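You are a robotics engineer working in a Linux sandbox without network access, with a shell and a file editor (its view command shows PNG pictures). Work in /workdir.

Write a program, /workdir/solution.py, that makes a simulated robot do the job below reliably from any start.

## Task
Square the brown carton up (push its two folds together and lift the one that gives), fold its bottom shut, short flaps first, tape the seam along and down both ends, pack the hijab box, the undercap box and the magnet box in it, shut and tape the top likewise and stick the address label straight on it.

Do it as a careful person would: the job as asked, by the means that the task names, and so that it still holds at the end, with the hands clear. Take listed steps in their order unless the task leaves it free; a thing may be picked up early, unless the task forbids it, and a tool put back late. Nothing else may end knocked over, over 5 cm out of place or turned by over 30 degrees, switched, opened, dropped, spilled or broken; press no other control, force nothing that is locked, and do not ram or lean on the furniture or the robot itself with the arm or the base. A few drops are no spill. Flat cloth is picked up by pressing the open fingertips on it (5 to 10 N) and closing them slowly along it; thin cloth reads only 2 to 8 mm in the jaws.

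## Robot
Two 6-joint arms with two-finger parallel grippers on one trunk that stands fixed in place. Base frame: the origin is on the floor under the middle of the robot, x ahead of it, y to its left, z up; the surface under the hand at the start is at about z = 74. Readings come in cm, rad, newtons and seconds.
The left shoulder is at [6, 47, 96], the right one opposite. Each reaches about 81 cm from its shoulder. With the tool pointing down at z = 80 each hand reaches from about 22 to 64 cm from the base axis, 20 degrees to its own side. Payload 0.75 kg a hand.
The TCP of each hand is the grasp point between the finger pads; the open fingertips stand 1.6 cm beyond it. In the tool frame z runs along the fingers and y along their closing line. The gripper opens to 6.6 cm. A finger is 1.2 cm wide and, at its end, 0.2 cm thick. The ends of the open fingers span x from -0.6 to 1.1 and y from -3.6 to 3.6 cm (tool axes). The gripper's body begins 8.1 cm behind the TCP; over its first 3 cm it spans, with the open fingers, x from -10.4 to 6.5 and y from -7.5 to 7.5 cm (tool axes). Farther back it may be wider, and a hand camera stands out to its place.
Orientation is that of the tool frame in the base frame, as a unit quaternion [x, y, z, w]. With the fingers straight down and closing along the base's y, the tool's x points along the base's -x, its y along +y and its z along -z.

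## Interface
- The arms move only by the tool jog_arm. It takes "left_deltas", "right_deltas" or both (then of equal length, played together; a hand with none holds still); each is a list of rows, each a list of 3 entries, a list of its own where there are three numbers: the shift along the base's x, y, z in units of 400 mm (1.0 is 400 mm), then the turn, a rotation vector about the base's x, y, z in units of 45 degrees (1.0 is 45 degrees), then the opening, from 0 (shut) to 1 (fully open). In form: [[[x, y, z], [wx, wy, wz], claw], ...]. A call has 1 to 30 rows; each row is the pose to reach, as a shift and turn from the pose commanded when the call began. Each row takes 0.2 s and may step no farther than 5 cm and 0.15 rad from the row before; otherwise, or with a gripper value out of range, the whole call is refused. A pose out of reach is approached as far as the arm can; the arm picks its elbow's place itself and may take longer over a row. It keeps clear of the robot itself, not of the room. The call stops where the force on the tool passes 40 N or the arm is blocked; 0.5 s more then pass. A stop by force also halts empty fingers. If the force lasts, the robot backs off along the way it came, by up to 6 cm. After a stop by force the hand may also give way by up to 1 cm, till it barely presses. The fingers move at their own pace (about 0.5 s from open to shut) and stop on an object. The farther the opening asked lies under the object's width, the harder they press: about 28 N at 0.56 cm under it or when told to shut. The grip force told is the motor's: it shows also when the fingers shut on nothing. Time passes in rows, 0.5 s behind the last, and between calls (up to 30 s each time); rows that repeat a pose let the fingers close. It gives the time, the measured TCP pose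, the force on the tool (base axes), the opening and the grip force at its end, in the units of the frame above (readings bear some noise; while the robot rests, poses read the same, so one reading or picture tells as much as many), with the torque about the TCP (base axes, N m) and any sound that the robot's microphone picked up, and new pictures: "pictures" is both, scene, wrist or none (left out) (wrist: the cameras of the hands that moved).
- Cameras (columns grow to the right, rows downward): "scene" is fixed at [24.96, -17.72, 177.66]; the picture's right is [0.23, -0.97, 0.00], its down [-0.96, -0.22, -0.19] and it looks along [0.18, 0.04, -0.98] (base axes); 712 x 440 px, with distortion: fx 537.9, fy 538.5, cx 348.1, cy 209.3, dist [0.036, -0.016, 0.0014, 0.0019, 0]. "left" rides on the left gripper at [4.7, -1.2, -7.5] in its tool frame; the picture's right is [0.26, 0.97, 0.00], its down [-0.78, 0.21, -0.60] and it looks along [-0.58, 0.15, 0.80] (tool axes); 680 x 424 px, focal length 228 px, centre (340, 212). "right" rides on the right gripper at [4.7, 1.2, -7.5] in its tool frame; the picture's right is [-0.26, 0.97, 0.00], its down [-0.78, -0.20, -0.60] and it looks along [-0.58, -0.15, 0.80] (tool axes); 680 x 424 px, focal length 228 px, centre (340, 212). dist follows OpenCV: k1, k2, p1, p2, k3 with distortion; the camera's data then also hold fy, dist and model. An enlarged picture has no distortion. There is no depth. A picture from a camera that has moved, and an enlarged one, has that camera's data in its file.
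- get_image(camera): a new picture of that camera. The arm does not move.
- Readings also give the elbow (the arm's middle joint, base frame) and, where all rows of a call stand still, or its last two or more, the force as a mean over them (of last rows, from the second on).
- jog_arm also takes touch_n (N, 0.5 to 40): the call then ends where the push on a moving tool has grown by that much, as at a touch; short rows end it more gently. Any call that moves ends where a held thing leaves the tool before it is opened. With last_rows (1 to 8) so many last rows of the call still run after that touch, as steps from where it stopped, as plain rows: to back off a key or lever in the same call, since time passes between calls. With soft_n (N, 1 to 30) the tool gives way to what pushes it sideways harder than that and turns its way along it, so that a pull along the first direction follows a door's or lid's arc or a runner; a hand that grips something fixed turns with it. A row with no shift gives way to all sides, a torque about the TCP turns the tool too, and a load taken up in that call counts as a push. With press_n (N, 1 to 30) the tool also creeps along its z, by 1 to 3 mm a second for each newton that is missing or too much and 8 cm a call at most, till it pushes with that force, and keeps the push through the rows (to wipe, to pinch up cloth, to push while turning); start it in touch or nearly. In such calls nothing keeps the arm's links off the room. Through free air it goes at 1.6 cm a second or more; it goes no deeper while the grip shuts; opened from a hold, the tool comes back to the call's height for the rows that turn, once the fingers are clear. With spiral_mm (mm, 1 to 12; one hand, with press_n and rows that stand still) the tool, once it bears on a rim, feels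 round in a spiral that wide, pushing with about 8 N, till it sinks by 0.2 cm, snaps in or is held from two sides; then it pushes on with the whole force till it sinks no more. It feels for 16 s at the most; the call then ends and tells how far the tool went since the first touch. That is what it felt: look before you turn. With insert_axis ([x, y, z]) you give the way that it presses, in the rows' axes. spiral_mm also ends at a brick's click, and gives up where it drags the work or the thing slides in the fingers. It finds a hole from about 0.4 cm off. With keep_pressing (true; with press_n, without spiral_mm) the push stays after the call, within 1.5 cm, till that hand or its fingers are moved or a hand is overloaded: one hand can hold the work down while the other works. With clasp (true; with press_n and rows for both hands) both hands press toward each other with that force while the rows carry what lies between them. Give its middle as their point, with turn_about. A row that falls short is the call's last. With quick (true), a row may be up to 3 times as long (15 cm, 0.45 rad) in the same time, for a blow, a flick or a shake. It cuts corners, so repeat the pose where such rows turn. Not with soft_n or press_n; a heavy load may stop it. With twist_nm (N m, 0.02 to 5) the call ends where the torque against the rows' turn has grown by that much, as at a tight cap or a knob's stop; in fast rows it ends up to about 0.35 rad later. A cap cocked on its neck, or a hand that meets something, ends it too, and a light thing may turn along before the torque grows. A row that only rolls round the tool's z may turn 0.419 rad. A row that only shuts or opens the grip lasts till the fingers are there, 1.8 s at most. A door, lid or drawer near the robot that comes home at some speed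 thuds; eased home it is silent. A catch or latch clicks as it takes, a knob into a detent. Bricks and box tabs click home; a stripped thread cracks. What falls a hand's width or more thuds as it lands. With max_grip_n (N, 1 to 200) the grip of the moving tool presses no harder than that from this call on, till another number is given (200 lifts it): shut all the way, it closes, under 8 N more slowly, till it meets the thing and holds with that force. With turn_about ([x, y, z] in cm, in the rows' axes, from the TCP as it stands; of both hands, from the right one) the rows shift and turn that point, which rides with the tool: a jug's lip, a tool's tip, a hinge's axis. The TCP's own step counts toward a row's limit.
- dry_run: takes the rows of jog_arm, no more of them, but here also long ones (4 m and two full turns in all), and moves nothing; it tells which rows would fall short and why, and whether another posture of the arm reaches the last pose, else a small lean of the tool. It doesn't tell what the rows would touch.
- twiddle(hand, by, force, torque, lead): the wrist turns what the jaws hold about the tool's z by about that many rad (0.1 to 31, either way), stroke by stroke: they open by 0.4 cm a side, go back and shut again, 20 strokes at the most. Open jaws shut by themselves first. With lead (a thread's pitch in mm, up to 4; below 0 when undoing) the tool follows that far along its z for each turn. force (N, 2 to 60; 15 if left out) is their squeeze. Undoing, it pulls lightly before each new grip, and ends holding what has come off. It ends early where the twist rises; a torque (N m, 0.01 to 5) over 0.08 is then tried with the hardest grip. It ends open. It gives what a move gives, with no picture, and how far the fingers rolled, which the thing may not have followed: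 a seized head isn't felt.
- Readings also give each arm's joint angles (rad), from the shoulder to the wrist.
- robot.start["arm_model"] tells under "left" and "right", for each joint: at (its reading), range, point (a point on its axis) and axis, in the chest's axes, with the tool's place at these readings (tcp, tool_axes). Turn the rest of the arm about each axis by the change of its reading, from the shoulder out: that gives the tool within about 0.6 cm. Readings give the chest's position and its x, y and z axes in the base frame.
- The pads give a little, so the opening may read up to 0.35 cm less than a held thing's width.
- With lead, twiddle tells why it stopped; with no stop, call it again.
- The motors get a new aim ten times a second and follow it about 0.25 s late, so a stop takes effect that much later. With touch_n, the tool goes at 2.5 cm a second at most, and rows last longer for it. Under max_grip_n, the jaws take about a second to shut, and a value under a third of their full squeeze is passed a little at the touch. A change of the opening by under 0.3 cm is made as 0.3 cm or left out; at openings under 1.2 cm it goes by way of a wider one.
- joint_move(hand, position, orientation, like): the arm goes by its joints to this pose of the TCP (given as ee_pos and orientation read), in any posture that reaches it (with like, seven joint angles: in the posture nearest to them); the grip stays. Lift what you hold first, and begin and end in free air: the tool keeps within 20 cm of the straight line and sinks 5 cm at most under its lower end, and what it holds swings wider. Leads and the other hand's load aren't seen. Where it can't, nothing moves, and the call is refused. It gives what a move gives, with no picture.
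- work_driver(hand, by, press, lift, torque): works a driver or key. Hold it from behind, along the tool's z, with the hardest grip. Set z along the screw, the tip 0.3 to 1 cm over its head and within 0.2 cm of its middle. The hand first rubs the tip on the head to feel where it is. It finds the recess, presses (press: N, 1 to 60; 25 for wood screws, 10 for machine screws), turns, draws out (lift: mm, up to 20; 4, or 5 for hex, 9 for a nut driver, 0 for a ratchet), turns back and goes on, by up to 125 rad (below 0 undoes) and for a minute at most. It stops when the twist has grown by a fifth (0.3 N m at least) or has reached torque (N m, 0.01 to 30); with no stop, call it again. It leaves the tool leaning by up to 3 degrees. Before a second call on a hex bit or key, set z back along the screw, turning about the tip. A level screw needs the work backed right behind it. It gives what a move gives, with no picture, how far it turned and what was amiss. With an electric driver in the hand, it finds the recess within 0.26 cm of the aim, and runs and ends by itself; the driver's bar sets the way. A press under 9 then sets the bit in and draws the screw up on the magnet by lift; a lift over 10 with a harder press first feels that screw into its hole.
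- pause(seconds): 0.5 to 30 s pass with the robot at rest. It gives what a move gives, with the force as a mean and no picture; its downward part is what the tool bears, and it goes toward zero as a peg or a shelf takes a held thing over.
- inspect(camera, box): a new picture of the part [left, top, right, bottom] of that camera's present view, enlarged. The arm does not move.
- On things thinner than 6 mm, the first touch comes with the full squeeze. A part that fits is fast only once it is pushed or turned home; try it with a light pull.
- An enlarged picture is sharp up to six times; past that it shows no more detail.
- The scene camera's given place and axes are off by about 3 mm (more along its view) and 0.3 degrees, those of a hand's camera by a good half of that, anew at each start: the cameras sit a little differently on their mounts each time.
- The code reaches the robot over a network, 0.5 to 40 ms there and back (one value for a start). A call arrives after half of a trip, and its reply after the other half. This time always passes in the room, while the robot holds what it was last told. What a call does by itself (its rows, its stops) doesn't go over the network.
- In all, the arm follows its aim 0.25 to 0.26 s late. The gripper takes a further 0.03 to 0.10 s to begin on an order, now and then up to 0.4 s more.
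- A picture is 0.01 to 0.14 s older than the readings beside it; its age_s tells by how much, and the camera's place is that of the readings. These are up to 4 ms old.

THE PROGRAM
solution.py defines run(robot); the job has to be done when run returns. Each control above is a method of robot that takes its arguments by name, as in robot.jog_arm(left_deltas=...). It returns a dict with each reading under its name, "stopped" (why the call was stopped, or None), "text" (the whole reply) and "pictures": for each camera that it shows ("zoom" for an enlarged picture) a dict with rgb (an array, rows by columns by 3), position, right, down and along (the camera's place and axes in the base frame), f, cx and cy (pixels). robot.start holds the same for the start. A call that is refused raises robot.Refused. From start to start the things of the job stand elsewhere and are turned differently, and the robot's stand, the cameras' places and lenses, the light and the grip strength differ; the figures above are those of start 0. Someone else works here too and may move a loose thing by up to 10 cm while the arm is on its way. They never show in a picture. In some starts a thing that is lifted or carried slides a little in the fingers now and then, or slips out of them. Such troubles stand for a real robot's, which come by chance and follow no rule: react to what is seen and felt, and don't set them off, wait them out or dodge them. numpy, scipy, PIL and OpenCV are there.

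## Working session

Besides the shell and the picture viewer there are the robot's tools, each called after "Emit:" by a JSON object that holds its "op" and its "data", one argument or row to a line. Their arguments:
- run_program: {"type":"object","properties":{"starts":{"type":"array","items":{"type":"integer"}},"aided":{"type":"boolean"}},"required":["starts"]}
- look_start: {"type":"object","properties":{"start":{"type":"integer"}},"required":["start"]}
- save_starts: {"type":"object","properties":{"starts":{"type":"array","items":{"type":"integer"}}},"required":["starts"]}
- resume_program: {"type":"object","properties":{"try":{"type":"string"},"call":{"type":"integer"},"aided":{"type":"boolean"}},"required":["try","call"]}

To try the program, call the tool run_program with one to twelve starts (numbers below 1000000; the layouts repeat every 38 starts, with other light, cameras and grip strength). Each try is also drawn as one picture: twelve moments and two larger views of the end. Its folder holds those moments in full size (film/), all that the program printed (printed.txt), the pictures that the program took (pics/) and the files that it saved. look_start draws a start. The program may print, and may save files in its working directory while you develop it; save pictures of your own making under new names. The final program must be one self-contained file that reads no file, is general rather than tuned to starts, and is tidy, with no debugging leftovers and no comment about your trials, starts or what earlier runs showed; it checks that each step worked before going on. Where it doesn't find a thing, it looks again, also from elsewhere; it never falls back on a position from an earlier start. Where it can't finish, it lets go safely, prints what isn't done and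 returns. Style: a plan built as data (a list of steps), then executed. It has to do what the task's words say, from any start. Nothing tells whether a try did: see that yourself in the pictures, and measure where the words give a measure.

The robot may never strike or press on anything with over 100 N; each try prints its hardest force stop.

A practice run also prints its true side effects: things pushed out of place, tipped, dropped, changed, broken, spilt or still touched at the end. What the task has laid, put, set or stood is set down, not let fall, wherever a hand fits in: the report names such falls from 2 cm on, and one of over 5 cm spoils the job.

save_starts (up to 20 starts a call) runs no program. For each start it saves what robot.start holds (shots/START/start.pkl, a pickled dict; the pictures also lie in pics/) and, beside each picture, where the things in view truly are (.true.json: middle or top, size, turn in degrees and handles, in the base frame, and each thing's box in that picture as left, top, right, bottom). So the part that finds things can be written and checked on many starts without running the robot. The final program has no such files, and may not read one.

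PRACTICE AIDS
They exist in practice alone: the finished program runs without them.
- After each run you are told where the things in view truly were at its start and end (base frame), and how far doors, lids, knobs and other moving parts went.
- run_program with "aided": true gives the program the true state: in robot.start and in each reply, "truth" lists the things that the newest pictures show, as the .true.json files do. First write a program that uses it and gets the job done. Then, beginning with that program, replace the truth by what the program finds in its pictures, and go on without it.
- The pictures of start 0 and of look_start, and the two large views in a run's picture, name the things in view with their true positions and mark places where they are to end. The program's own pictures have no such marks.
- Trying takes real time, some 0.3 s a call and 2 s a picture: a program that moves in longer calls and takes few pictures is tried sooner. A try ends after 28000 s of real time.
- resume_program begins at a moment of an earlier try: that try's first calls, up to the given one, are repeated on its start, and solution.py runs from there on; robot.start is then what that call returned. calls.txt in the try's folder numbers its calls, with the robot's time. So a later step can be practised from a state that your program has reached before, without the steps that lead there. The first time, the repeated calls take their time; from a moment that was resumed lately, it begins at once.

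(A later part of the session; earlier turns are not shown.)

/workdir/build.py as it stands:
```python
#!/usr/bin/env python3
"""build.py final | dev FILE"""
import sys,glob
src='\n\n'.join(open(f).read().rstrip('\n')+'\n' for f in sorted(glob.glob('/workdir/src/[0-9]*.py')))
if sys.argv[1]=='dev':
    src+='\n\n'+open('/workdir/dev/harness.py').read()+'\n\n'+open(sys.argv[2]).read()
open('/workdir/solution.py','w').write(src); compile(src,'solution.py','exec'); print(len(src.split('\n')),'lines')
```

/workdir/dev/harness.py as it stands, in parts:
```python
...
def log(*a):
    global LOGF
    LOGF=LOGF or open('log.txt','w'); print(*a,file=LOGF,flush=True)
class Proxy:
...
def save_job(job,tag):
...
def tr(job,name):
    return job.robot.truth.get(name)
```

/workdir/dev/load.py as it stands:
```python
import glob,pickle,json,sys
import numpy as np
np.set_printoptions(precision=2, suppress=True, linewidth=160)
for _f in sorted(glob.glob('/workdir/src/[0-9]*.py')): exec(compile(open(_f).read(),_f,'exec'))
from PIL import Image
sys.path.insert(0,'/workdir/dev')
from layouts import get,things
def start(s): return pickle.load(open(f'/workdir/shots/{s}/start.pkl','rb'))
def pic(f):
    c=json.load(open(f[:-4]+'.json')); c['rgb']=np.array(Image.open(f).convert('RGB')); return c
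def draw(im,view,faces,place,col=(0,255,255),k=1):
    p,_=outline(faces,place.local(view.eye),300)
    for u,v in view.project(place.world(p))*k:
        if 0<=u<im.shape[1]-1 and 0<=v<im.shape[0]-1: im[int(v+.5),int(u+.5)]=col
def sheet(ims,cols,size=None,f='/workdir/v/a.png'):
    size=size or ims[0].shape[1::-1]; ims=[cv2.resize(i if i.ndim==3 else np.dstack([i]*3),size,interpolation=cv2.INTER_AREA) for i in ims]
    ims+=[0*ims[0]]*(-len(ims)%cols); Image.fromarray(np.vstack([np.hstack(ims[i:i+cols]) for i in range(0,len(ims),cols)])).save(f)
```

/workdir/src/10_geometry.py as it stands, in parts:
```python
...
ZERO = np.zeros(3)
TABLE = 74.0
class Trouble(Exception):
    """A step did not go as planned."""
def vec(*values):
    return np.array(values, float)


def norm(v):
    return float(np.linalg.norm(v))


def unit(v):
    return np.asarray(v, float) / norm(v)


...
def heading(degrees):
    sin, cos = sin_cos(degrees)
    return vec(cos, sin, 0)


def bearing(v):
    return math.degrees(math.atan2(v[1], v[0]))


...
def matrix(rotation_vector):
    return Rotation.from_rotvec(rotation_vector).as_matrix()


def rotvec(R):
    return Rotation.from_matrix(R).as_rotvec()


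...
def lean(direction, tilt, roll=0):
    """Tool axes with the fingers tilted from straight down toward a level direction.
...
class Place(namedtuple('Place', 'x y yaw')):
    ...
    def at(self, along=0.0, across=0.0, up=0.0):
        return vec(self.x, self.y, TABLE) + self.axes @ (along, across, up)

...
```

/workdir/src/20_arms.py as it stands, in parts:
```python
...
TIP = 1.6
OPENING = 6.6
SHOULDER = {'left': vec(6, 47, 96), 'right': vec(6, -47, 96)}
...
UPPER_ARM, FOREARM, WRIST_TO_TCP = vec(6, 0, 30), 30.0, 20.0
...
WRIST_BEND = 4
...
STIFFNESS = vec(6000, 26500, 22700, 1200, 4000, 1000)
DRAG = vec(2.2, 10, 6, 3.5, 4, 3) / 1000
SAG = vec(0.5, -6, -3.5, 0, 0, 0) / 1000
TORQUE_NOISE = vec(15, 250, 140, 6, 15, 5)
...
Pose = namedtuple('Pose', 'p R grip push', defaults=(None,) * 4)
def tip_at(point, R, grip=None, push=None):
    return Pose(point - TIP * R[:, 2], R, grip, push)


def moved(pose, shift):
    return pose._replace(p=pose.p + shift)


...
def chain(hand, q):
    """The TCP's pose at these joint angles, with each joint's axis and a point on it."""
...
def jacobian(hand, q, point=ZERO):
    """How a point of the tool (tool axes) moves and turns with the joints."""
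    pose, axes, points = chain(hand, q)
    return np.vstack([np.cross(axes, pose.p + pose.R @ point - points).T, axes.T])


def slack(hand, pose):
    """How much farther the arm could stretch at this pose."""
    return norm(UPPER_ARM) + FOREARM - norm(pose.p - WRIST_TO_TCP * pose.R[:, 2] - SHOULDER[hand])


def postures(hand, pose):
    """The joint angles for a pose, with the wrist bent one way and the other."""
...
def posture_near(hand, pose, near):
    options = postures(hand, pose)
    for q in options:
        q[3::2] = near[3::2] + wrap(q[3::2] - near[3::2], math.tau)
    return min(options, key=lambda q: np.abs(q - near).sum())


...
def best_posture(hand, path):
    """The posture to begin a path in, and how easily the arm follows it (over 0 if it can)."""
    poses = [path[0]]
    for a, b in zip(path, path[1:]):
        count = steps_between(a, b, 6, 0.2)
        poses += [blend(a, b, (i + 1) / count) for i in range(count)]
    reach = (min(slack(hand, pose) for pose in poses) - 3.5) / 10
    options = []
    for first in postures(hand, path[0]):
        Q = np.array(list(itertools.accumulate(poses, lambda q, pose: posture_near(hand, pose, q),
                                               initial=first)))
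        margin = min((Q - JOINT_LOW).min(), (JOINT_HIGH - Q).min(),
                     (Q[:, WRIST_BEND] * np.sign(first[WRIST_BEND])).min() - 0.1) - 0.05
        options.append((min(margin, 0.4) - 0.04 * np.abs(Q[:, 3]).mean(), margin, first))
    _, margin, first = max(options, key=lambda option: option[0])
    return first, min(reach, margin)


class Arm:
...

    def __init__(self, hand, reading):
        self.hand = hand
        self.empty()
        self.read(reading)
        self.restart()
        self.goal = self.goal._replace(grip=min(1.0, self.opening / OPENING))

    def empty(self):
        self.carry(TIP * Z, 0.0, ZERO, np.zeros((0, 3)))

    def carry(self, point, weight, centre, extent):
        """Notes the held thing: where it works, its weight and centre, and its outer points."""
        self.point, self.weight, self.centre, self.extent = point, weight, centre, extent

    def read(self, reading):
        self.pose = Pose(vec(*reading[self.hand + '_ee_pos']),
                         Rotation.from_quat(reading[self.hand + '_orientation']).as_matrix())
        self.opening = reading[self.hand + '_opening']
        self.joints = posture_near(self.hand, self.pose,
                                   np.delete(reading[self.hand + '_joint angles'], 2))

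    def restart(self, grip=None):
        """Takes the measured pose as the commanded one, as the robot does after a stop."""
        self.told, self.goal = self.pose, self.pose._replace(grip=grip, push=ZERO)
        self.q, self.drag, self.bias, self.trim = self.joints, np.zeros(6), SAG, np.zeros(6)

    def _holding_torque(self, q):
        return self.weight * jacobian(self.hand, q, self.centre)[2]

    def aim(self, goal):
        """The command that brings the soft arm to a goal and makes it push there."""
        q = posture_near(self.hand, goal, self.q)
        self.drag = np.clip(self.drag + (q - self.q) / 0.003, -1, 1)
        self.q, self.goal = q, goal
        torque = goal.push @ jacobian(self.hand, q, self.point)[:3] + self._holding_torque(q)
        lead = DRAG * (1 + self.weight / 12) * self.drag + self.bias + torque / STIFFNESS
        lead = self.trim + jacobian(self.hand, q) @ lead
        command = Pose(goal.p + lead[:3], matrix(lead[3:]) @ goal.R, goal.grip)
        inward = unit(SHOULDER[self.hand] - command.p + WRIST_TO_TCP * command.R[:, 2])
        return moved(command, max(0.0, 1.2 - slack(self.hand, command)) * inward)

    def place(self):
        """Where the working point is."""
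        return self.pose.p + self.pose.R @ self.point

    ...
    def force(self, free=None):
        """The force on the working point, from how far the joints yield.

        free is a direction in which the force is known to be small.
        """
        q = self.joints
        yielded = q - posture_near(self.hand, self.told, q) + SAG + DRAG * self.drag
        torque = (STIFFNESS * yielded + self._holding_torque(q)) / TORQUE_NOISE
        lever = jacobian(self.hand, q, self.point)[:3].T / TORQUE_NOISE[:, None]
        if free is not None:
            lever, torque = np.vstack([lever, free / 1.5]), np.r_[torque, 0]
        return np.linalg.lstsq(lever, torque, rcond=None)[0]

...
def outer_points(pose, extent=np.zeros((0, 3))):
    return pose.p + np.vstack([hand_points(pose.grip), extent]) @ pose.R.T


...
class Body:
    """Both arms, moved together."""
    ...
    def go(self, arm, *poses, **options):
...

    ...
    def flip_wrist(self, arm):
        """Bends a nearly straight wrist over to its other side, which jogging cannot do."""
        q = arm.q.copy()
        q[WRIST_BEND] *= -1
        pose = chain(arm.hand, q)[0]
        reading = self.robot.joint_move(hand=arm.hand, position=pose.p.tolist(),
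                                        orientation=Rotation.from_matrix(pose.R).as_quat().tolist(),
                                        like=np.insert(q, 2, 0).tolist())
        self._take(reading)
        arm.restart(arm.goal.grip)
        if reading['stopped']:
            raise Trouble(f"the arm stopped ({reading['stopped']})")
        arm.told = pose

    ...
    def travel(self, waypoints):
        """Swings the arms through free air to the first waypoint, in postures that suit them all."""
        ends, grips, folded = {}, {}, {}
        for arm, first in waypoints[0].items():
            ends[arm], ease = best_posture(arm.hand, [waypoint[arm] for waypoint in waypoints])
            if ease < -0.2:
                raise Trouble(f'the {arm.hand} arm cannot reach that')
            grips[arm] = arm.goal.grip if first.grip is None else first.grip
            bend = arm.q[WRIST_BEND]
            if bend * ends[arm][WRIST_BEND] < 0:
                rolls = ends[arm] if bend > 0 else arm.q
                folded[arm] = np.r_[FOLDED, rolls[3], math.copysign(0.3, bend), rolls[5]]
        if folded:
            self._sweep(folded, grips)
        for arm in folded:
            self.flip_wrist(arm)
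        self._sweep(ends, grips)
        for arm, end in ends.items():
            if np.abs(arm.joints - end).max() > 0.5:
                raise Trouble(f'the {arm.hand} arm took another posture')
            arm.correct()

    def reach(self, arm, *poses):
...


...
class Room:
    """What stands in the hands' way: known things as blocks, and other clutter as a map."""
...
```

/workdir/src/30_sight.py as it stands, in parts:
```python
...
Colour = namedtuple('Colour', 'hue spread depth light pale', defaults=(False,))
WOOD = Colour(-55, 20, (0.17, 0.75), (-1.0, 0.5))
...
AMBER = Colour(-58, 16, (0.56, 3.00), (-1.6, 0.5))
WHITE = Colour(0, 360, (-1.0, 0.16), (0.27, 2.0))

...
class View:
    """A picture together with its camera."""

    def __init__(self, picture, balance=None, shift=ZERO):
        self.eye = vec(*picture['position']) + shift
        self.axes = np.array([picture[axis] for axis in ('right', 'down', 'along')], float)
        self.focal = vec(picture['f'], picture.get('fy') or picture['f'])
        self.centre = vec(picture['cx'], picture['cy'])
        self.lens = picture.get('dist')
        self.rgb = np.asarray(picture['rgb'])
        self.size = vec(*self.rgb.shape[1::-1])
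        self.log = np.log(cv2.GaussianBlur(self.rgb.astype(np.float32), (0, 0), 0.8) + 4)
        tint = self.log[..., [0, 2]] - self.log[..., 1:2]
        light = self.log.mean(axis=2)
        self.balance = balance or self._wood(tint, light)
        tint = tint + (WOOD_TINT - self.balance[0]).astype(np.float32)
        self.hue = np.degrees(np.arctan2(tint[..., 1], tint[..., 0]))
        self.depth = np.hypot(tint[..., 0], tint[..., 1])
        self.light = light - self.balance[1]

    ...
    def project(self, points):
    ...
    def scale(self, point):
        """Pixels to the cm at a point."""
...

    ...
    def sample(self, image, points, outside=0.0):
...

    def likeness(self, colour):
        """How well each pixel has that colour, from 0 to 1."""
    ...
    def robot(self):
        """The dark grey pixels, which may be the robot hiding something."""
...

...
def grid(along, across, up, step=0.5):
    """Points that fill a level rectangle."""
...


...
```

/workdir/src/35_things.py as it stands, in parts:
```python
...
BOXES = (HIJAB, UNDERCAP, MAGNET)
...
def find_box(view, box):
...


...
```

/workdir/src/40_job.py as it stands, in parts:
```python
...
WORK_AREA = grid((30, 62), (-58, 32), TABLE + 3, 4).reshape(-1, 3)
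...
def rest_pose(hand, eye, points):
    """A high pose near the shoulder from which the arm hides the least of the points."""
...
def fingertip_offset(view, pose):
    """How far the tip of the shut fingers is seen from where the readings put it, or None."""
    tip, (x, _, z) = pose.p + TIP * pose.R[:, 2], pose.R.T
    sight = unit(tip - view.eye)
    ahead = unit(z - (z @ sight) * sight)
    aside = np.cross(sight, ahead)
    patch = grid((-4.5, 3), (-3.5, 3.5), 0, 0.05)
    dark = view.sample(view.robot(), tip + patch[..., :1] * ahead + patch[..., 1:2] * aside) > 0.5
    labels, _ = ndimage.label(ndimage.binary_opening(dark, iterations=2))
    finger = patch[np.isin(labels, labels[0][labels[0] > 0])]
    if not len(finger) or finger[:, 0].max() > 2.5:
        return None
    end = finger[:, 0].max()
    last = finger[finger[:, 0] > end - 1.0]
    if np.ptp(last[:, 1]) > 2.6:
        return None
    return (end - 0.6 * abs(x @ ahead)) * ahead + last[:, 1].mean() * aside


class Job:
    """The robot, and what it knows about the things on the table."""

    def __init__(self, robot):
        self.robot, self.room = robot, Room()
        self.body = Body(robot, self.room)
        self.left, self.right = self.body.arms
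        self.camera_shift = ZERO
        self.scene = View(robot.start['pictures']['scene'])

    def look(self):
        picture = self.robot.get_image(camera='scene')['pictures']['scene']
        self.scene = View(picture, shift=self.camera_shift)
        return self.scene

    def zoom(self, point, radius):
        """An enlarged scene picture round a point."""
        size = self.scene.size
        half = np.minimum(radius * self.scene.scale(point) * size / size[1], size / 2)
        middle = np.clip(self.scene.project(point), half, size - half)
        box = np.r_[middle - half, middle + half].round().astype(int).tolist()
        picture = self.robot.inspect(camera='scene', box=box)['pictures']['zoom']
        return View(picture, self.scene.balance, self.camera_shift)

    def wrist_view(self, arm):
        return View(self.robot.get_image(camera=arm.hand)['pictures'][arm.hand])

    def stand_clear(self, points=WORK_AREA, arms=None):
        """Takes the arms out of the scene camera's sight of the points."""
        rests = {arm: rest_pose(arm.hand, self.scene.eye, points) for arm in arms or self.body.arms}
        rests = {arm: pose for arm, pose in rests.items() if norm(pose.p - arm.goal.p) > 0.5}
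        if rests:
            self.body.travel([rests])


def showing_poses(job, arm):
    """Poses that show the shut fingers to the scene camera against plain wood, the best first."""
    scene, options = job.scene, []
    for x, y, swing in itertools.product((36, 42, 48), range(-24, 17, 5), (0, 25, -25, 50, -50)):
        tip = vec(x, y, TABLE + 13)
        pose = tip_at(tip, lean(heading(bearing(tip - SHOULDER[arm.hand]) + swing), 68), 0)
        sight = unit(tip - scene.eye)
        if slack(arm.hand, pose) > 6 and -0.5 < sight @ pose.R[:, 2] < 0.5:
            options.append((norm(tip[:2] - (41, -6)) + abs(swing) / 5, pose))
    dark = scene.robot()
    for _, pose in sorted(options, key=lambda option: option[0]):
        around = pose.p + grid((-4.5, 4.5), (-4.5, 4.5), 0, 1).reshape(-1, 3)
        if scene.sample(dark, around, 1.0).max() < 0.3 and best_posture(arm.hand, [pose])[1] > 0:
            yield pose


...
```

```bash
cd /workdir; python - <<'E'
s=open('src/20_arms.py').read()
old=s[s.index('    def __init__(self, hand, reading):'):s.index('    def place(self):')]
new='''    def __init__(self, hand, reading):
        self.hand, self.offsets = hand, np.zeros(6)
        self.empty()
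        self.read(reading)
        self.restart(min(1.0, self.opening / OPENING))

    def empty(self):
        self.carry(TIP * Z, 0.0, ZERO, np.zeros((0, 3)))

    def carry(self, point, weight, centre, extent):
        """Notes the held thing: where it works, its weight and centre, and its outer points."""
        self.point, self.weight, self.centre, self.extent = point, weight, centre, extent

    def read(self, reading):
        self.reported = Pose(vec(*reading[self.hand + '_ee_pos']),
                             Rotation.from_quat(reading[self.hand + '_orientation']).as_matrix())
        self.motors = posture_near(self.hand, self.reported,
                                   np.delete(reading[self.hand + '_joint angles'], 2))
        self.opening = reading[self.hand + '_opening']

    @property
    def joints(self):
        return self.motors + self.offsets

    @property
    def pose(self):
        return chain(self.hand, self.joints)[0]

    def restart(self, grip):
        """Takes the measured pose as the commanded one, as the robot does after a stop."""
        self.told, self.goal = self.reported, self.pose._replace(grip=grip, push=ZERO)
        self.q, self.drag, self.bias, self.trim = self.joints, np.zeros(6), SAG, np.zeros(6)

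    def _holding_torque(self, q):
        return self.weight * jacobian(self.hand, q, self.centre)[2]

    def aim(self, goal):
        """The command that brings the soft arm to a goal and makes it push there."""
        q = posture_near(self.hand, goal, self.q)
        self.drag = np.clip(self.drag + (q - self.q) / 0.003, -1, 1)
        self.q, self.goal = q, goal
        torque = goal.push @ jacobian(self.hand, q, self.point)[:3] + self._holding_torque(q)
        lead = DRAG * (1 + self.weight / 12) * self.drag + self.bias + torque / STIFFNESS
        motors = chain(self.hand, q - self.offsets)[0]
        lead = self.trim + jacobian(self.hand, q - self.offsets) @ lead
        command = Pose(motors.p + lead[:3], matrix(lead[3:]) @ motors.R, goal.grip)
        inward = unit(SHOULDER[self.hand] - command.p + WRIST_TO_TCP * command.R[:, 2])
        return moved(command, max(0.0, 1.2 - slack(self.hand, command)) * inward)

'''
s=s.replace(old,new)
s=s.replace('''        q = self.joints
        yielded = q - posture_near(self.hand, self.told, q) + SAG + DRAG * self.drag
        torque = (STIFFNESS * yielded + self._holding_torque(q)) / TORQUE_NOISE
''','''        q, told = self.joints, posture_near(self.hand, self.told, self.motors)
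        yielded = self.motors - told + SAG + DRAG * self.drag
        torque = (STIFFNESS * yielded + self._holding_torque(q)) / TORQUE_NOISE
''')
s=s.replace('''        q = arm.q.copy()
        q[WRIST_BEND] *= -1
''','''        q = arm.q - arm.offsets
        q[WRIST_BEND] *= -1
''')
s=s.replace('''            if bend * ends[arm][WRIST_BEND] < 0:''','''            if bend * ends[arm][WRIST_BEND] < 0:''')
s=s.replace('''(Q[:, WRIST_BEND] * np.sign(first[WRIST_BEND])).min() - 0.1) - 0.05''','''(Q[:, WRIST_BEND] * np.sign(first[WRIST_BEND])).min() - 0.1) - 0.08''')
open('src/20_arms.py','w').write(s)
s=open('src/30_sight.py').read()
s=s.replace('''    def __init__(self, picture, balance=None, shift=ZERO):
        self.eye = vec(*picture['position']) + shift
        self.axes = np.array([picture[axis] for axis in ('right', 'down', 'along')], float)
''','''    def __init__(self, picture, shift=ZERO, twist=ZERO, balance=None):
        self.eye = vec(*picture['position']) + shift
        self.axes = np.array([picture[axis] for axis in ('right', 'down', 'along')]) @ matrix(twist).T
''').replace('"""A picture together with its camera."""','"""A picture together with its camera, whose given place is corrected by a shift and a twist."""')
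open('src/30_sight.py','w').write(s)
s=open('src/40_job.py').read()
i=s.index('class Job:')
s=s[:i]+'''class Job:
    """The robot, and what it knows about the things on the table."""

    def __init__(self, robot):
        self.robot, self.room = robot, Room()
        self.body = Body(robot, self.room)
        self.left, self.right = self.body.arms
        self.camera_error = (ZERO, ZERO)
        self.scene = View(robot.start['pictures']['scene'])

    def look(self):
        self.scene = View(self.robot.get_image(camera='scene')['pictures']['scene'], *self.camera_error)
        return self.scene

    def zoom(self, point, radius):
        """An enlarged scene picture round a point."""
        size = self.scene.size
        half = np.minimum(radius * self.scene.scale(point) * size / size[1], size / 2)
        middle = np.clip(self.scene.project(point), half, size - half)
        box = np.r_[middle - half, middle + half].round().astype(int).tolist()
        picture = self.robot.inspect(camera='scene', box=box)['pictures']['zoom']
        return View(picture, *self.camera_error, self.scene.balance)

    def wrist_view(self, arm):
        picture = self.robot.get_image(camera=arm.hand)['pictures'][arm.hand]
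        twist, eye = arm.pose.R @ arm.reported.R.T, vec(*picture['position'])
        return View(picture, arm.pose.p + twist @ (eye - arm.reported.p) - eye, rotvec(twist))

    def stand_clear(self, points=WORK_AREA, arms=None):
        """Takes the arms out of the scene camera's sight of the points."""
        rests = {arm: rest_pose(arm.hand, self.scene.eye, points) for arm in arms or self.body.arms}
        rests = {arm: pose for arm, pose in rests.items() if norm(pose.p - arm.goal.p) > 0.5}
        if rests:
            self.body.travel([rests])


class Calibration:
    """A Kalman filter for the offsets of the arms' joints and the error of the scene camera."""

    JOINTS = {'left': slice(0, 6), 'right': slice(6, 12)}
    SHIFT, TWIST = slice(12, 15), slice(15, 18)

    def __init__(self):
        self.state = np.zeros(18)
        joints = np.radians([2, 1.5, 2, 4.5, 3, 2])
        self.spread = np.diag(np.r_[joints, joints, [0.35] * 3, [0.005] * 3] ** 2)
        # With the fingers straight down, the readings place the tool well.
        for hand, out in itertools.product(self.JOINTS, (25, 50)):
            q = postures(hand, Pose(SHOULDER[hand] + vec(out, 0, -18), lean(X, 0)))[0]
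            rows = np.zeros((4, 18))
            rows[:, self.JOINTS[hand]] = jacobian(hand, q)[[0, 1, 2, 5]]
            self.update(rows / vec(0.4, 0.4, 0.4, 0.015)[:, None], np.zeros(4))

    def rows(self, hand, q, eye):
        """How the fingertip's place in the picture depends on the state, in units of its noise."""
        pose = chain(hand, q)[0]
        sight = pose.p + TIP * pose.R[:, 2] - eye
        rows = np.zeros((3, 18))
        rows[:, self.JOINTS[hand]] = jacobian(hand, q, TIP * Z)[:3]
        rows[:, self.SHIFT], rows[:, self.TWIST] = -np.eye(3), np.cross(sight, np.eye(3)).T
        return (np.eye(3) - np.outer(unit(sight), unit(sight))) @ rows / 0.15

    def surprise(self, rows):
        return rows @ self.spread @ rows.T + np.eye(len(rows))

    def update(self, rows, error):
        """Takes in a measurement, unless it is too far from what was expected."""
        weight = np.linalg.inv(self.surprise(rows))
        if error @ weight @ error > 25:
            return False
        gain = self.spread @ rows.T @ weight
        self.state, self.spread = self.state + gain @ error, self.spread - gain @ rows @ self.spread
        return True


def showing_poses(job, arm):
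    """Poses that show the shut fingers to the scene camera against a light ground."""
    scene, dark, options = job.scene, job.scene.robot(), []
    around = grid((-4.5, 4.5), (-4.5, 4.5), 0, 1).reshape(-1, 3)
    for x, y, up, swing, tilt in itertools.product((34, 41, 48), range(-35, 26, 10), (13, 24),
                                                   (-55, -25, 0, 25, 55), (45, 68)):
        tip = vec(x, y, TABLE + up)
        pose = tip_at(tip, lean(heading(bearing(tip - SHOULDER[arm.hand]) + swing), tilt), 0)
        q = postures(arm.hand, pose)[0]
        if (slack(arm.hand, pose) > 5 and abs(unit(tip - scene.eye) @ pose.R[:, 2]) < 0.5
                and q[WRIST_BEND] > 0.3 and best_posture(arm.hand, [pose])[1] > 0.1
                and outer_points(pose)[:, 0].max() < 56
                and scene.sample(dark, tip + around, 1.0).max() < 0.3):
            options.append((pose, q))
    return options


def calibrate(job):
    """Shows the fingertips to the scene camera to learn how far the readings are off."""
    calibration = Calibration()
    for arm in job.body.arms:
        job.stand_clear()
        options, sightings = showing_poses(job, arm), 0
        for _ in range(min(9, len(options))):
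            gains = [np.linalg.det(calibration.surprise(calibration.rows(arm.hand, q, job.scene.eye)))
                     for _, q in options]
            pose, _ = options.pop(int(np.argmax(gains)))
            job.body.reach(arm, pose)
            job.body.go(arm, Pose())
            view = job.zoom(pose.p, 8)
            offset = fingertip_offset(view, arm.pose)
            if offset is not None:
                sightings += calibration.update(calibration.rows(arm.hand, arm.joints, view.eye),
                                                offset / 0.15)
            log(arm.hand, pose.p, offset, np.degrees(calibration.state[calibration.JOINTS[arm.hand]]))
            for each in job.body.arms:
                each.offsets = calibration.state[calibration.JOINTS[each.hand]]
            job.camera_error = calibration.state[calibration.SHIFT], calibration.state[calibration.TWIST]
            if sightings == 5:
                break
        if sightings < 2:
            raise Trouble(f'the scene camera does not show the {arm.hand} fingertips')
'''
open('src/40_job.py','w').write(s)
s=open('dev/harness.py').read()
open('dev/harness.py','w').write(s)
E
cat > dev/r1.py <<'E'
def run(robot):
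    job=Job(Proxy(robot))
    job.stand_clear(); job.look(); calibrate(job); job.stand_clear(); job.look()
    log([np.degrees(a.offsets) for a in job.body.arms],job.camera_error[0],np.degrees(job.camera_error[1]))
    for b in BOXES:
        p=find_box(job.scene,b); log(b.name,p and p.at()-tr(job,b.name)['centre'])
    json.dump(job.robot.truth,open('truth.json','w'))
    save_job(job,'a')
E
echo 'def log(*a): print(*a)' >> dev/load.py; python build.py dev dev/r1.py
```

```text
1093 lines
```

Emit:
{"op": "run_program", "data": {
  "starts": [15,32,12],
  "aided": true
}}

```text
start 15: the program ran to its end; ended at 78 s after 47 calls; force stops 0; side effects: none; picture: runs/069_start15/film.png
truly, at the start (base frame, cm): hijab box middle [44.4, 4.9, 75.9], turned 1.0 degrees; brown carton inside top [44.5, -10.5, 81.8], turned -90.0 degrees; undercap box middle [62.8, 6.3, 75.7], turned 146.0 degrees; magnet box middle [48.5, 26.1, 75.3], turned -59.0 degrees; address label middle [61.0, 19.0, 81.5], turned -90.0 degrees; rung bracket middle [37.5, 35.5, 76.1], turned -94.0 degrees; rung bracket middle [43.3, 35.5, 76.1], turned -90.0 degrees; brown carton back bottom flap middle [40.1, -25.5, 75.1], turned to 0.0 degrees (shut 90.0, open 0.0); brown carton front bottom flap middle [40.1, -10.5, 74.2], turned to 0.0 degrees (shut 90.0, open 0.0); rung bracket middle [49.1, 35.5, 76.1], turned -86.0 degrees; brown carton left bottom flap middle [40.5, -7.0, 74.8], turned to 0.0 degrees (shut 90.0, open 0.0); brown carton right bottom flap middle [40.5, -29.0, 74.4], turned to -0.0 degrees (shut 90.0, open 0.0); rung bracket middle [54.9, 35.5, 76.1], turned -94.0 degrees; label feeder middle [63.6, 19.0, 77.7], turned -90.0 degrees; brown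 carton back wall middle [49.0, -25.5, 75.1], turned to 178.0 degrees (shut 90.0, open 0.0); brown carton left wall middle [49.0, -7.0, 74.8], turned to 2.0 degrees (shut 90.0, open 0.0)
truly, at the end (base frame, cm): brown carton middle [49.0, -10.5, 74.2], turned -90.0 degrees; hijab box middle [44.4, 4.9, 75.9], turned 1.0 degrees; brown carton inside top [44.5, -10.5, 81.8], turned -90.0 degrees; undercap box middle [62.8, 6.3, 75.7], turned 146.0 degrees; magnet box middle [48.5, 26.1, 75.3], turned -59.0 degrees; address label middle [61.0, 19.0, 81.5], turned -90.0 degrees; rung bracket middle [37.5, 35.5, 76.1], turned -94.0 degrees; rung bracket middle [43.3, 35.5, 76.1], turned -90.0 degrees; brown carton right bottom flap middle [40.5, -29.0, 74.4], turned to -0.0 degrees (shut 90.0, open 0.0); brown carton back bottom flap middle [40.1, -25.5, 75.1], turned to 0.0 degrees (shut 90.0, open 0.0); rung bracket middle [49.1, 35.5, 76.1], turned -86.0 degrees; brown carton right wall middle [49.0, -29.0, 74.4], turned to 2.0 degrees (shut 90.0, open 0.0); rung middle [51.5, 40.7, 75.9], turned 0.0 degrees; brown carton back wall middle [49.0, -25.5, 75.1], turned to 178.0 degrees (shut 90.0, open 0.0); rung middle [51.5, 45.5, 75.9], turned 0.0 degrees; rung rest middle [51.5, 45.5, 75.0], turned -90.0 degrees
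truly, parts that move: brown carton back bottom flap turns from 90 (shut) to 0 (open) degrees: 0 at the start, 0 to 0 on the way, 0 at the end; brown carton front bottom flap turns from 90 (shut) to 0 (open) degrees: 0 at the start, 0 to 0 on the way, 0 at the end; brown carton left bottom flap turns from 90 (shut) to 0 (open) degrees: 0 at the start, 0 to 0 on the way, 0 at the end; brown carton right bottom flap turns from 90 (shut) to 0 (open) degrees: -0 at the start, -0 to -0 on the way, -0 at the end; brown carton back wall turns from 90 (shut) to 0 (open) degrees: 178 at the start, 178 to 178 on the way, 178 at the end; brown carton left wall turns from 90 (shut) to 0 (open) degrees: 2 at the start, 2 to 2 on the way, 2 at the end; brown carton right wall turns from 90 (shut) to 0 (open) degrees: 2 at the start, 2 to 2 on the way, 2 at the end; brown carton right top flap turns from 90 (shut) to 0 (open) degrees: -0 at the start, -0 to -0 on the way, -0 at the end

start 32: the program ran to its end; ended at 66 s after 44 calls; force stops 0; side effects: none; picture: runs/069_start32/film.png
truly, at the start (base frame, cm): brown carton middle [33.1, -23.1, 74.2], turned -85.0 degrees; hijab box middle [42.7, 3.0, 75.9], turned 176.0 degrees; brown carton inside top [28.6, -23.5, 81.8], turned -85.0 degrees; undercap box middle [36.2, 13.9, 75.7], turned 10.0 degrees; magnet box middle [46.5, 14.6, 75.3], turned -86.0 degrees; address label middle [58.0, 12.1, 81.5], turned -64.0 degrees; brown carton left wall middle [32.8, -19.6, 74.8], turned to 2.0 degrees (shut 90.0, open 0.0); brown carton left top flap middle [41.2, -18.8, 74.8], turned to 0.0 degrees (shut 90.0, open 0.0); brown carton front top flap middle [41.9, -22.3, 74.2], turned to 0.0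 degrees (shut 90.0, open 0.0); brown carton left bottom flap middle [24.3, -20.4, 74.8], turned to 0.0 degrees (shut 90.0, open 0.0); brown carton front bottom flap middle [24.2, -23.9, 74.2], turned to 0.0 degrees (shut 90.0, open 0.0); brown carton back wall middle [34.4, -38.0, 75.1], turned to 178.0 degrees (shut 90.0, open 0.0); brown carton back top flap middle [43.3, -37.2, 75.1], turned to 0.0 degrees (shut 90.0, open 0.0); brown carton back bottom flap middle [25.6, -38.8, 75.1], turned to 0.0 degrees (shut 90.0, open 0.0); label feeder middle [60.4, 13.2, 77.7], turned -64.0 degrees; rung bracket middle [32.5, 30.5, 76.1], turned -94.0 degrees
truly, at the end (base frame, cm): brown carton middle [33.1, -23.1, 74.2], turned -85.0 degrees; hijab box middle [42.7, 3.0, 75.9], turned 176.0 degrees; brown carton inside top [28.6, -23.5, 81.8], turned -85.0 degrees; undercap box middle [36.2, 13.9, 75.7], turned 10.0 degrees; magnet box middle [46.5, 14.6, 75.3], turned -86.0 degrees; address label middle [58.0, 12.1, 81.5], turned -64.0 degrees; rung bracket middle [32.5, 30.5, 76.1], turned -94.0 degrees; rung bracket middle [38.3, 30.5, 76.1], turned -90.0 degrees; brown carton back bottom flap middle [25.6, -38.8, 75.1], turned to 0.0 degrees (shut 90.0, open 0.0); brown carton back wall middle [34.4, -38.0, 75.1], turned to 178.0 degrees (shut 90.0, open 0.0); rung bracket middle [44.1, 30.5, 76.1], turned -86.0 degrees; rung middle [46.5, 35.7, 75.9], turned 0.0 degrees; rung middle [46.5, 40.5, 75.9], turned 0.0 degrees; brown carton back top flap middle [43.3, -37.2, 75.1], turned to 0.0 degrees (shut 90.0, open 0.0); rung middle [46.5, 45.3, 75.9], turned 0.0 degrees; rung rest middle [46.5, 40.5, 75.0], turned -90.0 degrees
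truly, parts that move: brown carton left wall turns from 90 (shut) to 0 (open) degrees: 2 at the start, 2 to 2 on the way, 2 at the end; brown carton left top flap turns from 90 (shut) to 0 (open) degrees: 0 at the start, 0 to 0 on the way, 0 at the end; brown carton front top flap turns from 90 (shut) to 0 (open) degrees: 0 at the start, 0 to 0 on the way, 0 at the end; brown carton left bottom flap turns from 90 (shut) to 0 (open) degrees: 0 at the start, 0 to 0 on the way, 0 at the end; brown carton front bottom flap turns from 90 (shut) to 0 (open) degrees: 0 at the start, 0 to 0 on the way, 0 at the end; brown carton back wall turns from 90 (shut) to 0 (open) degrees: 178 at the start, 178 to 178 on the way, 178 at the end; brown carton back top flap turns from 90 (shut) to 0 (open) degrees: 0 at the start, 0 to 0 on the way, 0 at the end; brown carton back bottom flap turns from 90 (shut) to 0 (open) degrees: 0 at the start, 0 to 0 on the way, 0 at the end

start 12: the program ran to its end; ended at 73 s after 47 calls; force stops 0; side effects: none; picture: runs/069_start12/film.png
truly, at the start (base frame, cm): brown carton middle [42.6, -14.0, 74.2], turned -113.0 degrees; hijab box middle [35.5, 9.5, 75.9], turned 24.0 degrees; brown carton inside top [38.6, -12.2, 81.8], turned -113.0 degrees; undercap box middle [36.9, 24.4, 75.7], turned -94.0 degrees; magnet box middle [55.3, 6.1, 75.3], turned -96.0 degrees; address label middle [50.7, 20.2, 81.5], turned -63.0 degrees; brown carton left wall middle [44.0, -10.8, 74.8], turned to 2.0 degrees (shut 90.0, open 0.0); brown carton left bottom flap middle [36.2, -7.4, 74.8], turned to 0.0 degrees (shut 90.0, open 0.0); brown carton front bottom flap middle [34.5, -10.5, 74.2], turned to 0.0 degrees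 (shut 90.0, open 0.0); brown carton left top flap middle [51.8, -14.1, 74.8], turned to 0.0 degrees (shut 90.0, open 0.0); brown carton front top flap middle [50.8, -17.5, 74.2], turned to 0.0 degrees (shut 90.0, open 0.0); brown carton back wall middle [36.7, -27.8, 75.1], turned to 178.0 degrees (shut 90.0, open 0.0); brown carton back bottom flap middle [28.6, -24.3, 75.1], turned to 0.0 degrees (shut 90.0, open 0.0); brown carton back top flap middle [44.9, -31.3, 75.1], turned to 0.0 degrees (shut 90.0, open 0.0); label feeder middle [53.0, 21.4, 77.7], turned -63.0 degrees; rung bracket middle [32.5, 35.5, 76.1], turned -94.0 degrees
truly, at the end (base frame, cm): brown carton middle [42.6, -14.0, 74.2], turned -113.0 degrees; hijab box middle [35.5, 9.5, 75.9], turned 24.0 degrees; brown carton inside top [38.6, -12.2, 81.8], turned -113.0 degrees; undercap box middle [36.9, 24.4, 75.7], turned -94.0 degrees; magnet box middle [55.3, 6.1, 75.3], turned -96.0 degrees; address label middle [50.7, 20.2, 81.5], turned -63.0 degrees; brown carton back wall middle [36.7, -27.8, 75.1], turned to 178.0 degrees (shut 90.0, open 0.0); brown carton back bottom flap middle [28.6, -24.3, 75.1], turned to 0.0 degrees (shut 90.0, open 0.0); brown carton back top flap middle [44.9, -31.3, 75.1], turned to 0.0 degrees (shut 90.0, open 0.0); red tape gun middle [44.3, -48.7, 76.9], turned 3.0 degrees; brown carton front bottom flap middle [34.5, -10.5, 74.2], turned to 0.0 degrees (shut 90.0, open 0.0); brown carton front top flap middle [50.8, -17.5, 74.2], turned to 0.0 degrees (shut 90.0, open 0.0); brown carton left wall middle [44.0, -10.8, 74.8], turned to 2.0 degrees (shut 90.0, open 0.0); brown carton left bottom flap middle [36.2, -7.4, 74.8], turned to 0.0 degrees (shut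 90.0, open 0.0); rack frame middle [45.5, 72.0, 75.5], turned -90.0 degrees
truly, parts that move: brown carton left wall turns from 90 (shut) to 0 (open) degrees: 2 at the start, 2 to 2 on the way, 2 at the end; brown carton left bottom flap turns from 90 (shut) to 0 (open) degrees: 0 at the start, 0 to 0 on the way, 0 at the end; brown carton front bottom flap turns from 90 (shut) to 0 (open) degrees: 0 at the start, 0 to 0 on the way, 0 at the end; brown carton left top flap turns from 90 (shut) to 0 (open) degrees: 0 at the start, 0 to 0 on the way, 0 at the end; brown carton front top flap turns from 90 (shut) to 0 (open) degrees: 0 at the start, 0 to 0 on the way, 0 at the end; brown carton back wall turns from 90 (shut) to 0 (open) degrees: 178 at the start, 178 to 178 on the way, 178 at the end; brown carton back bottom flap turns from 90 (shut) to 0 (open) degrees: 0 at the start, 0 to 0 on the way, 0 at the end; brown carton back top flap turns from 90 (shut) to 0 (open) degrees: 0 at the start, 0 to 0 on the way, 0 at the end
```

```bash
cd /workdir; tail -n 30 runs/069*/log.txt
```

```text
==> runs/069_start12/log.txt <==
left [39.53 25.18 87.6 ] [-0.53  1.54 -1.51] [-0.65 -0.11  0.57  2.02 -0.52 -1.91]
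left [32.56 25.34 87.6 ] [0.05 0.01 0.  ] [-0.66 -0.13  0.61  2.06 -0.59 -1.94]
left [46.52 25.07 98.6 ] [-0.02 -0.03  0.02] [-0.66 -0.12  0.57  2.11 -0.49 -1.98]
left [32.88 -4.87 99.13] [-1.12 -0.21  0.18] [-0.55 -0.09  0.51  3.72 -1.4  -2.93]
left [32.56 25.34 98.6 ] [-0.08 -0.01 -0.  ] [-0.6  -0.1   0.48  3.78 -1.33 -3.  ]
right [ 46.57 -35.41  87.6 ] [-1.61 -0.25 -0.05] [ 0.59 -0.81  1.83 -1.52 -2.15  1.53]
right [32.88 14.03 87.6 ] [-0.53  0.05 -0.1 ] [ 0.87 -0.69  1.42 -1.83 -1.43  1.98]
right [ 46.53 -34.77  87.6 ] [ 1.02  0.23 -0.1 ] [ 0.96 -0.6   0.95 -3.88 -0.68  3.4 ]
right [ 33.01 -36.11  87.6 ] [ 0.91 -0.1   0.26] [ 0.63 -0.5   0.46 -2.26  0.58  2.05]
right [32.88 14.03 98.6 ] [-0.9   0.39 -0.59] [ 1.02 -0.51  0.86 -2.   -0.86  2.24]
[array([-1.11,  0.1 ,  0.3 ,  4.54, -1.26, -3.97]), array([ 1.02, -0.51,  0.86, -2.  , -0.86,  2.24])] [ 0.27 -0.09  0.04] [-0.17 -0.2   0.59]
hijab box [ 0.72 -0.16 -1.9 ]
undercap box [ 0.38 -0.02 -1.7 ]
magnet box [ 0.55  0.14 -1.3 ]
== saved a call 47 t=73

==> runs/069_start15/log.txt <==
left [33.3  -3.69 87.6 ] [-0.59  0.53  0.37] [ 0.18 -0.34  0.58 -0.42 -0.85  0.44]
left [32.53 -4.83 87.6 ] [-0.41 -0.05 -0.34] [-0.03 -0.32  0.68  0.55 -1.16 -0.38]
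left [33.91 -3.52 87.6 ] [0.02 0.03 0.06] [-0.05 -0.33  0.69  0.62 -1.17 -0.44]
left [ 40.89 -13.52  87.6 ] [-0.07  0.08  0.05] [-0.06 -0.33  0.68  0.6  -1.23 -0.45]
left [ 34.01 -13.87  88.13] [0.07 0.11 0.18] [-0.09 -0.42  0.71  0.54 -1.28 -0.43]
right [ 39.55 -14.68  87.6 ] [ 0.93 -1.56 -1.28] [-1.56  0.18 -0.12  3.65  0.38 -3.81]
right [ 47.12 -34.29  99.13] [-0.14  0.02 -0.13] [-1.57  0.2  -0.21  3.9   0.77 -3.97]
right [ 32.74 -34.22  87.6 ] [ 0.12 -0.27 -0.18] [-1.63 -0.17  0.13  4.15  0.45 -4.19]
right [ 33.04 -34.4   88.13] [-0.12  0.1   0.02] [-1.68 -0.21  0.16  4.25  0.28 -4.31]
right [ 32.53 -14.84  87.6 ] [ 0.13 -0.01  0.08] [-1.72 -0.25  0.17  4.36  0.38 -4.42]
[array([ 0.06, -0.64,  0.9 ,  0.55, -1.33, -0.3 ]), array([-1.72, -0.25,  0.17,  4.36,  0.38, -4.42])] [ 0.17 -0.04  0.01] [-0.08 -0.12 -0.17]
hijab box [ 0.74  0.63 -1.9 ]
undercap box [ 1.43 -2.61 -1.7 ]
magnet box [ 0.94  1.3  -1.3 ]
== saved a call 47 t=78

==> runs/069_start32/log.txt <==
left [46.69 25.69 87.6 ] [-1.11  0.27 -0.14] [ 0.19 -0.39  0.82 -0.47 -1.04  0.48]
left [ 34.02 -13.52  87.6 ] [-0.44  0.6  -0.04] [ 0.5  -0.37  1.02 -1.75 -1.4   1.59]
left [ 34.02 -13.52  98.6 ] [-0.35  0.   -0.03] [ 0.63 -0.31  0.75 -1.81 -0.92  1.75]
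left [34.08 26.48 98.6 ] [0.24 0.12 0.08] [ 0.6  -0.03  0.49 -1.59 -0.89  1.59]
left [32.53 14.84 87.6 ] [-0.47 -0.51 -0.2 ] [ 0.46  0.42 -0.18 -1.58 -1.08  1.45]
right [ 46.57 -35.41  87.6 ] [ 0.28 -0.98  0.29] [-0.66 -0.07  0.08  1.71 -0.21 -1.72]
right [33.18 -6.23 87.6 ] [-0.01 -0.29 -0.03] [-0.71 -0.18  0.45  1.72 -0.48 -1.77]
right [ 39.6  -35.48  98.6 ] [ 0.14 -0.14  0.06] [-0.75 -0.09  0.35  1.56 -0.52 -1.71]
right [33.18 -6.23 98.6 ] [-0.1  -0.18 -0.03] [-0.73 -0.26  0.54  1.5  -0.58 -1.65]
right [ 39.6  -35.48  87.6 ] [0.15 0.05 0.01] [-0.72 -0.22  0.39  1.53 -0.25 -1.65]
[array([ 0.52,  0.25,  0.08, -1.57, -1.19,  1.5 ]), array([-0.72, -0.22,  0.39,  1.53, -0.25, -1.65])] [ 0.29 -0.37  0.11] [-0.31 -0.29 -0.27]
hijab box [ 0.42 -0.08 -1.9 ]
undercap box [ 0.64 -0.   -1.7 ]
magnet box [ 0.64  0.05 -1.3 ]
== saved a call 44 t=66
```

```bash
cd /workdir/dev; cat > t20.py <<'E'
from load import *
ims=[]
for s,idx in ((12,(0,3,5,6,7,8,9)),(32,(0,1,4,5,6))):
    fs=sorted(glob.glob(f'/workdir/runs/069_start{s}/pics/*zoom.png'))
    for i in idx:
        c=pic(fs[i]); v=View(c,balance=View(pic(sorted(glob.glob(f'/workdir/runs/069_start{s}/pics/*scene.png'))[1])).balance); im=c['rgb'].copy()
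        m=(v.robot()>.5).astype(np.uint8); e=m-cv2.erode(m,np.ones((3,3))); im[e>0]=(0,255,255)
        ims.append(im[60:400,150:560])
sheet(ims,4,(400,332))
E
python t20.py
```

```text
(no output)
```

View /workdir/v/a.png

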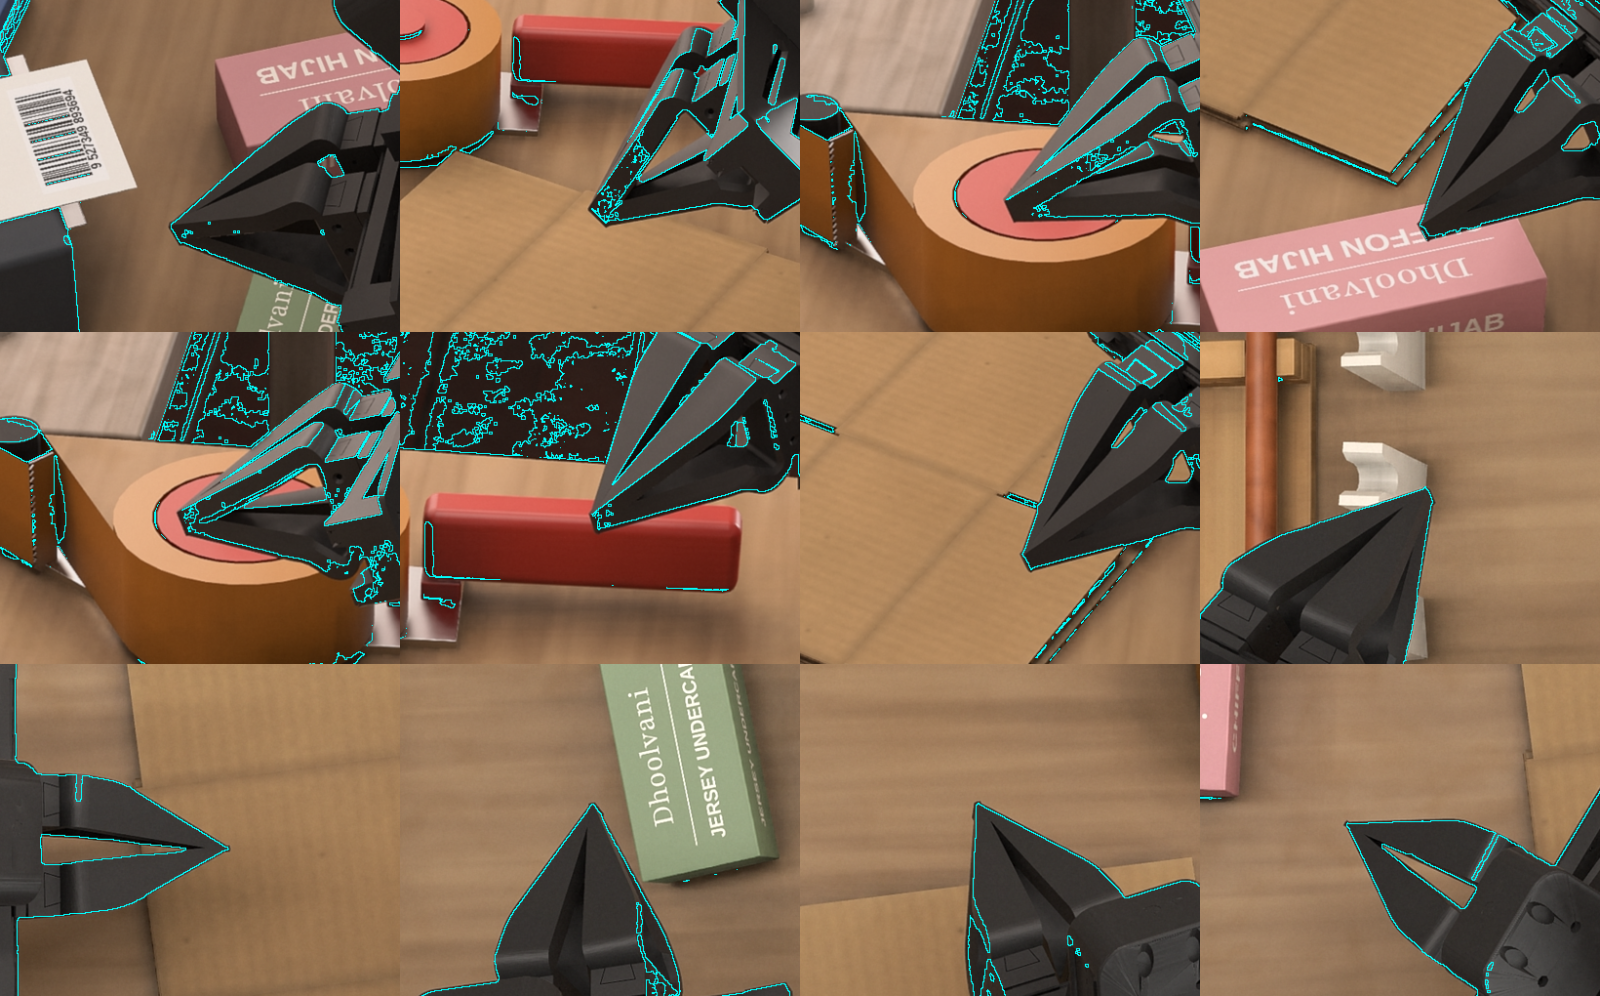

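```bash
cd /workdir; python - <<'E'
s=open('src/40_job.py').read()
s=s.replace("""    dark = view.sample(view.robot(), tip + patch[..., :1] * ahead + patch[..., 1:2] * aside) > 0.5
    labels, _ = ndimage.label(ndimage.binary_opening(dark, iterations=2))
""","""    grey = np.maximum(view.robot(), view.likeness(GREY))
    grey = view.sample(grey, tip + patch[..., :1] * ahead + patch[..., 1:2] * aside) > 0.5
    labels, _ = ndimage.label(ndimage.binary_opening(grey, np.ones((5, 5))))
""")
s=s.replace("scene, dark, options = job.scene, job.scene.robot(), []","scene, wood, options = job.scene, job.scene.likeness(WOOD), []")
s=s.replace("and scene.sample(dark, tip + around, 1.0).max() < 0.3):","and scene.sample(wood, tip + around).min() > 0.5):")
s=s.replace("around = grid((-4.5, 4.5), (-4.5, 4.5), 0, 1).reshape(-1, 3)","around = grid((-3, 3), (-3, 3), 0, 0.4).reshape(-1, 3)")
s=s.replace("itertools.product((34, 41, 48), range(-35, 26, 10), (13, 24),","itertools.product((34, 41, 48), range(-35, 26, 6), (13, 24),")
s=s.replace("""        for hand, out in itertools.product(self.JOINTS, (25, 50)):
            q = postures(hand, Pose(SHOULDER[hand] + vec(out, 0, -18), lean(X, 0)))[0]
            rows = np.zeros((4, 18))
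            rows[:, self.JOINTS[hand]] = jacobian(hand, q)[[0, 1, 2, 5]]
            self.update(rows / vec(0.4, 0.4, 0.4, 0.015)[:, None], np.zeros(4))
""","""        for hand, out in itertools.product(self.JOINTS, (25, 50)):
            q = postures(hand, Pose(SHOULDER[hand] + vec(out, 0, -18), lean(X, 0)))[0]
            rows = np.zeros((3, 18))
            rows[:, self.JOINTS[hand]] = jacobian(hand, q)[:3]
            self.update(rows / 0.35, np.zeros(3))
""")
s=s.replace("            log(arm.hand, pose.p, offset,","            job.dbg=getattr(job,'dbg',[])+[(arm.hand,arm.motors)]\n            log(arm.hand, pose.p, offset,")
s=s.replace("against a light ground","against plain wood")
open('src/40_job.py','w').write(s)
s=open('src/30_sight.py').read()
s=s.replace("WHITE = Colour","GREY = Colour(0, 360, (-1.0, 0.19), (-3.0, 0.3))\nWHITE = Colour")
open('src/30_sight.py','w').write(s)
E
echo "    pickle.dump(job.dbg,open('dbg.pkl','wb'))" >> dev/r1.py; python build.py dev dev/r1.py
```

```text
1097 lines
```

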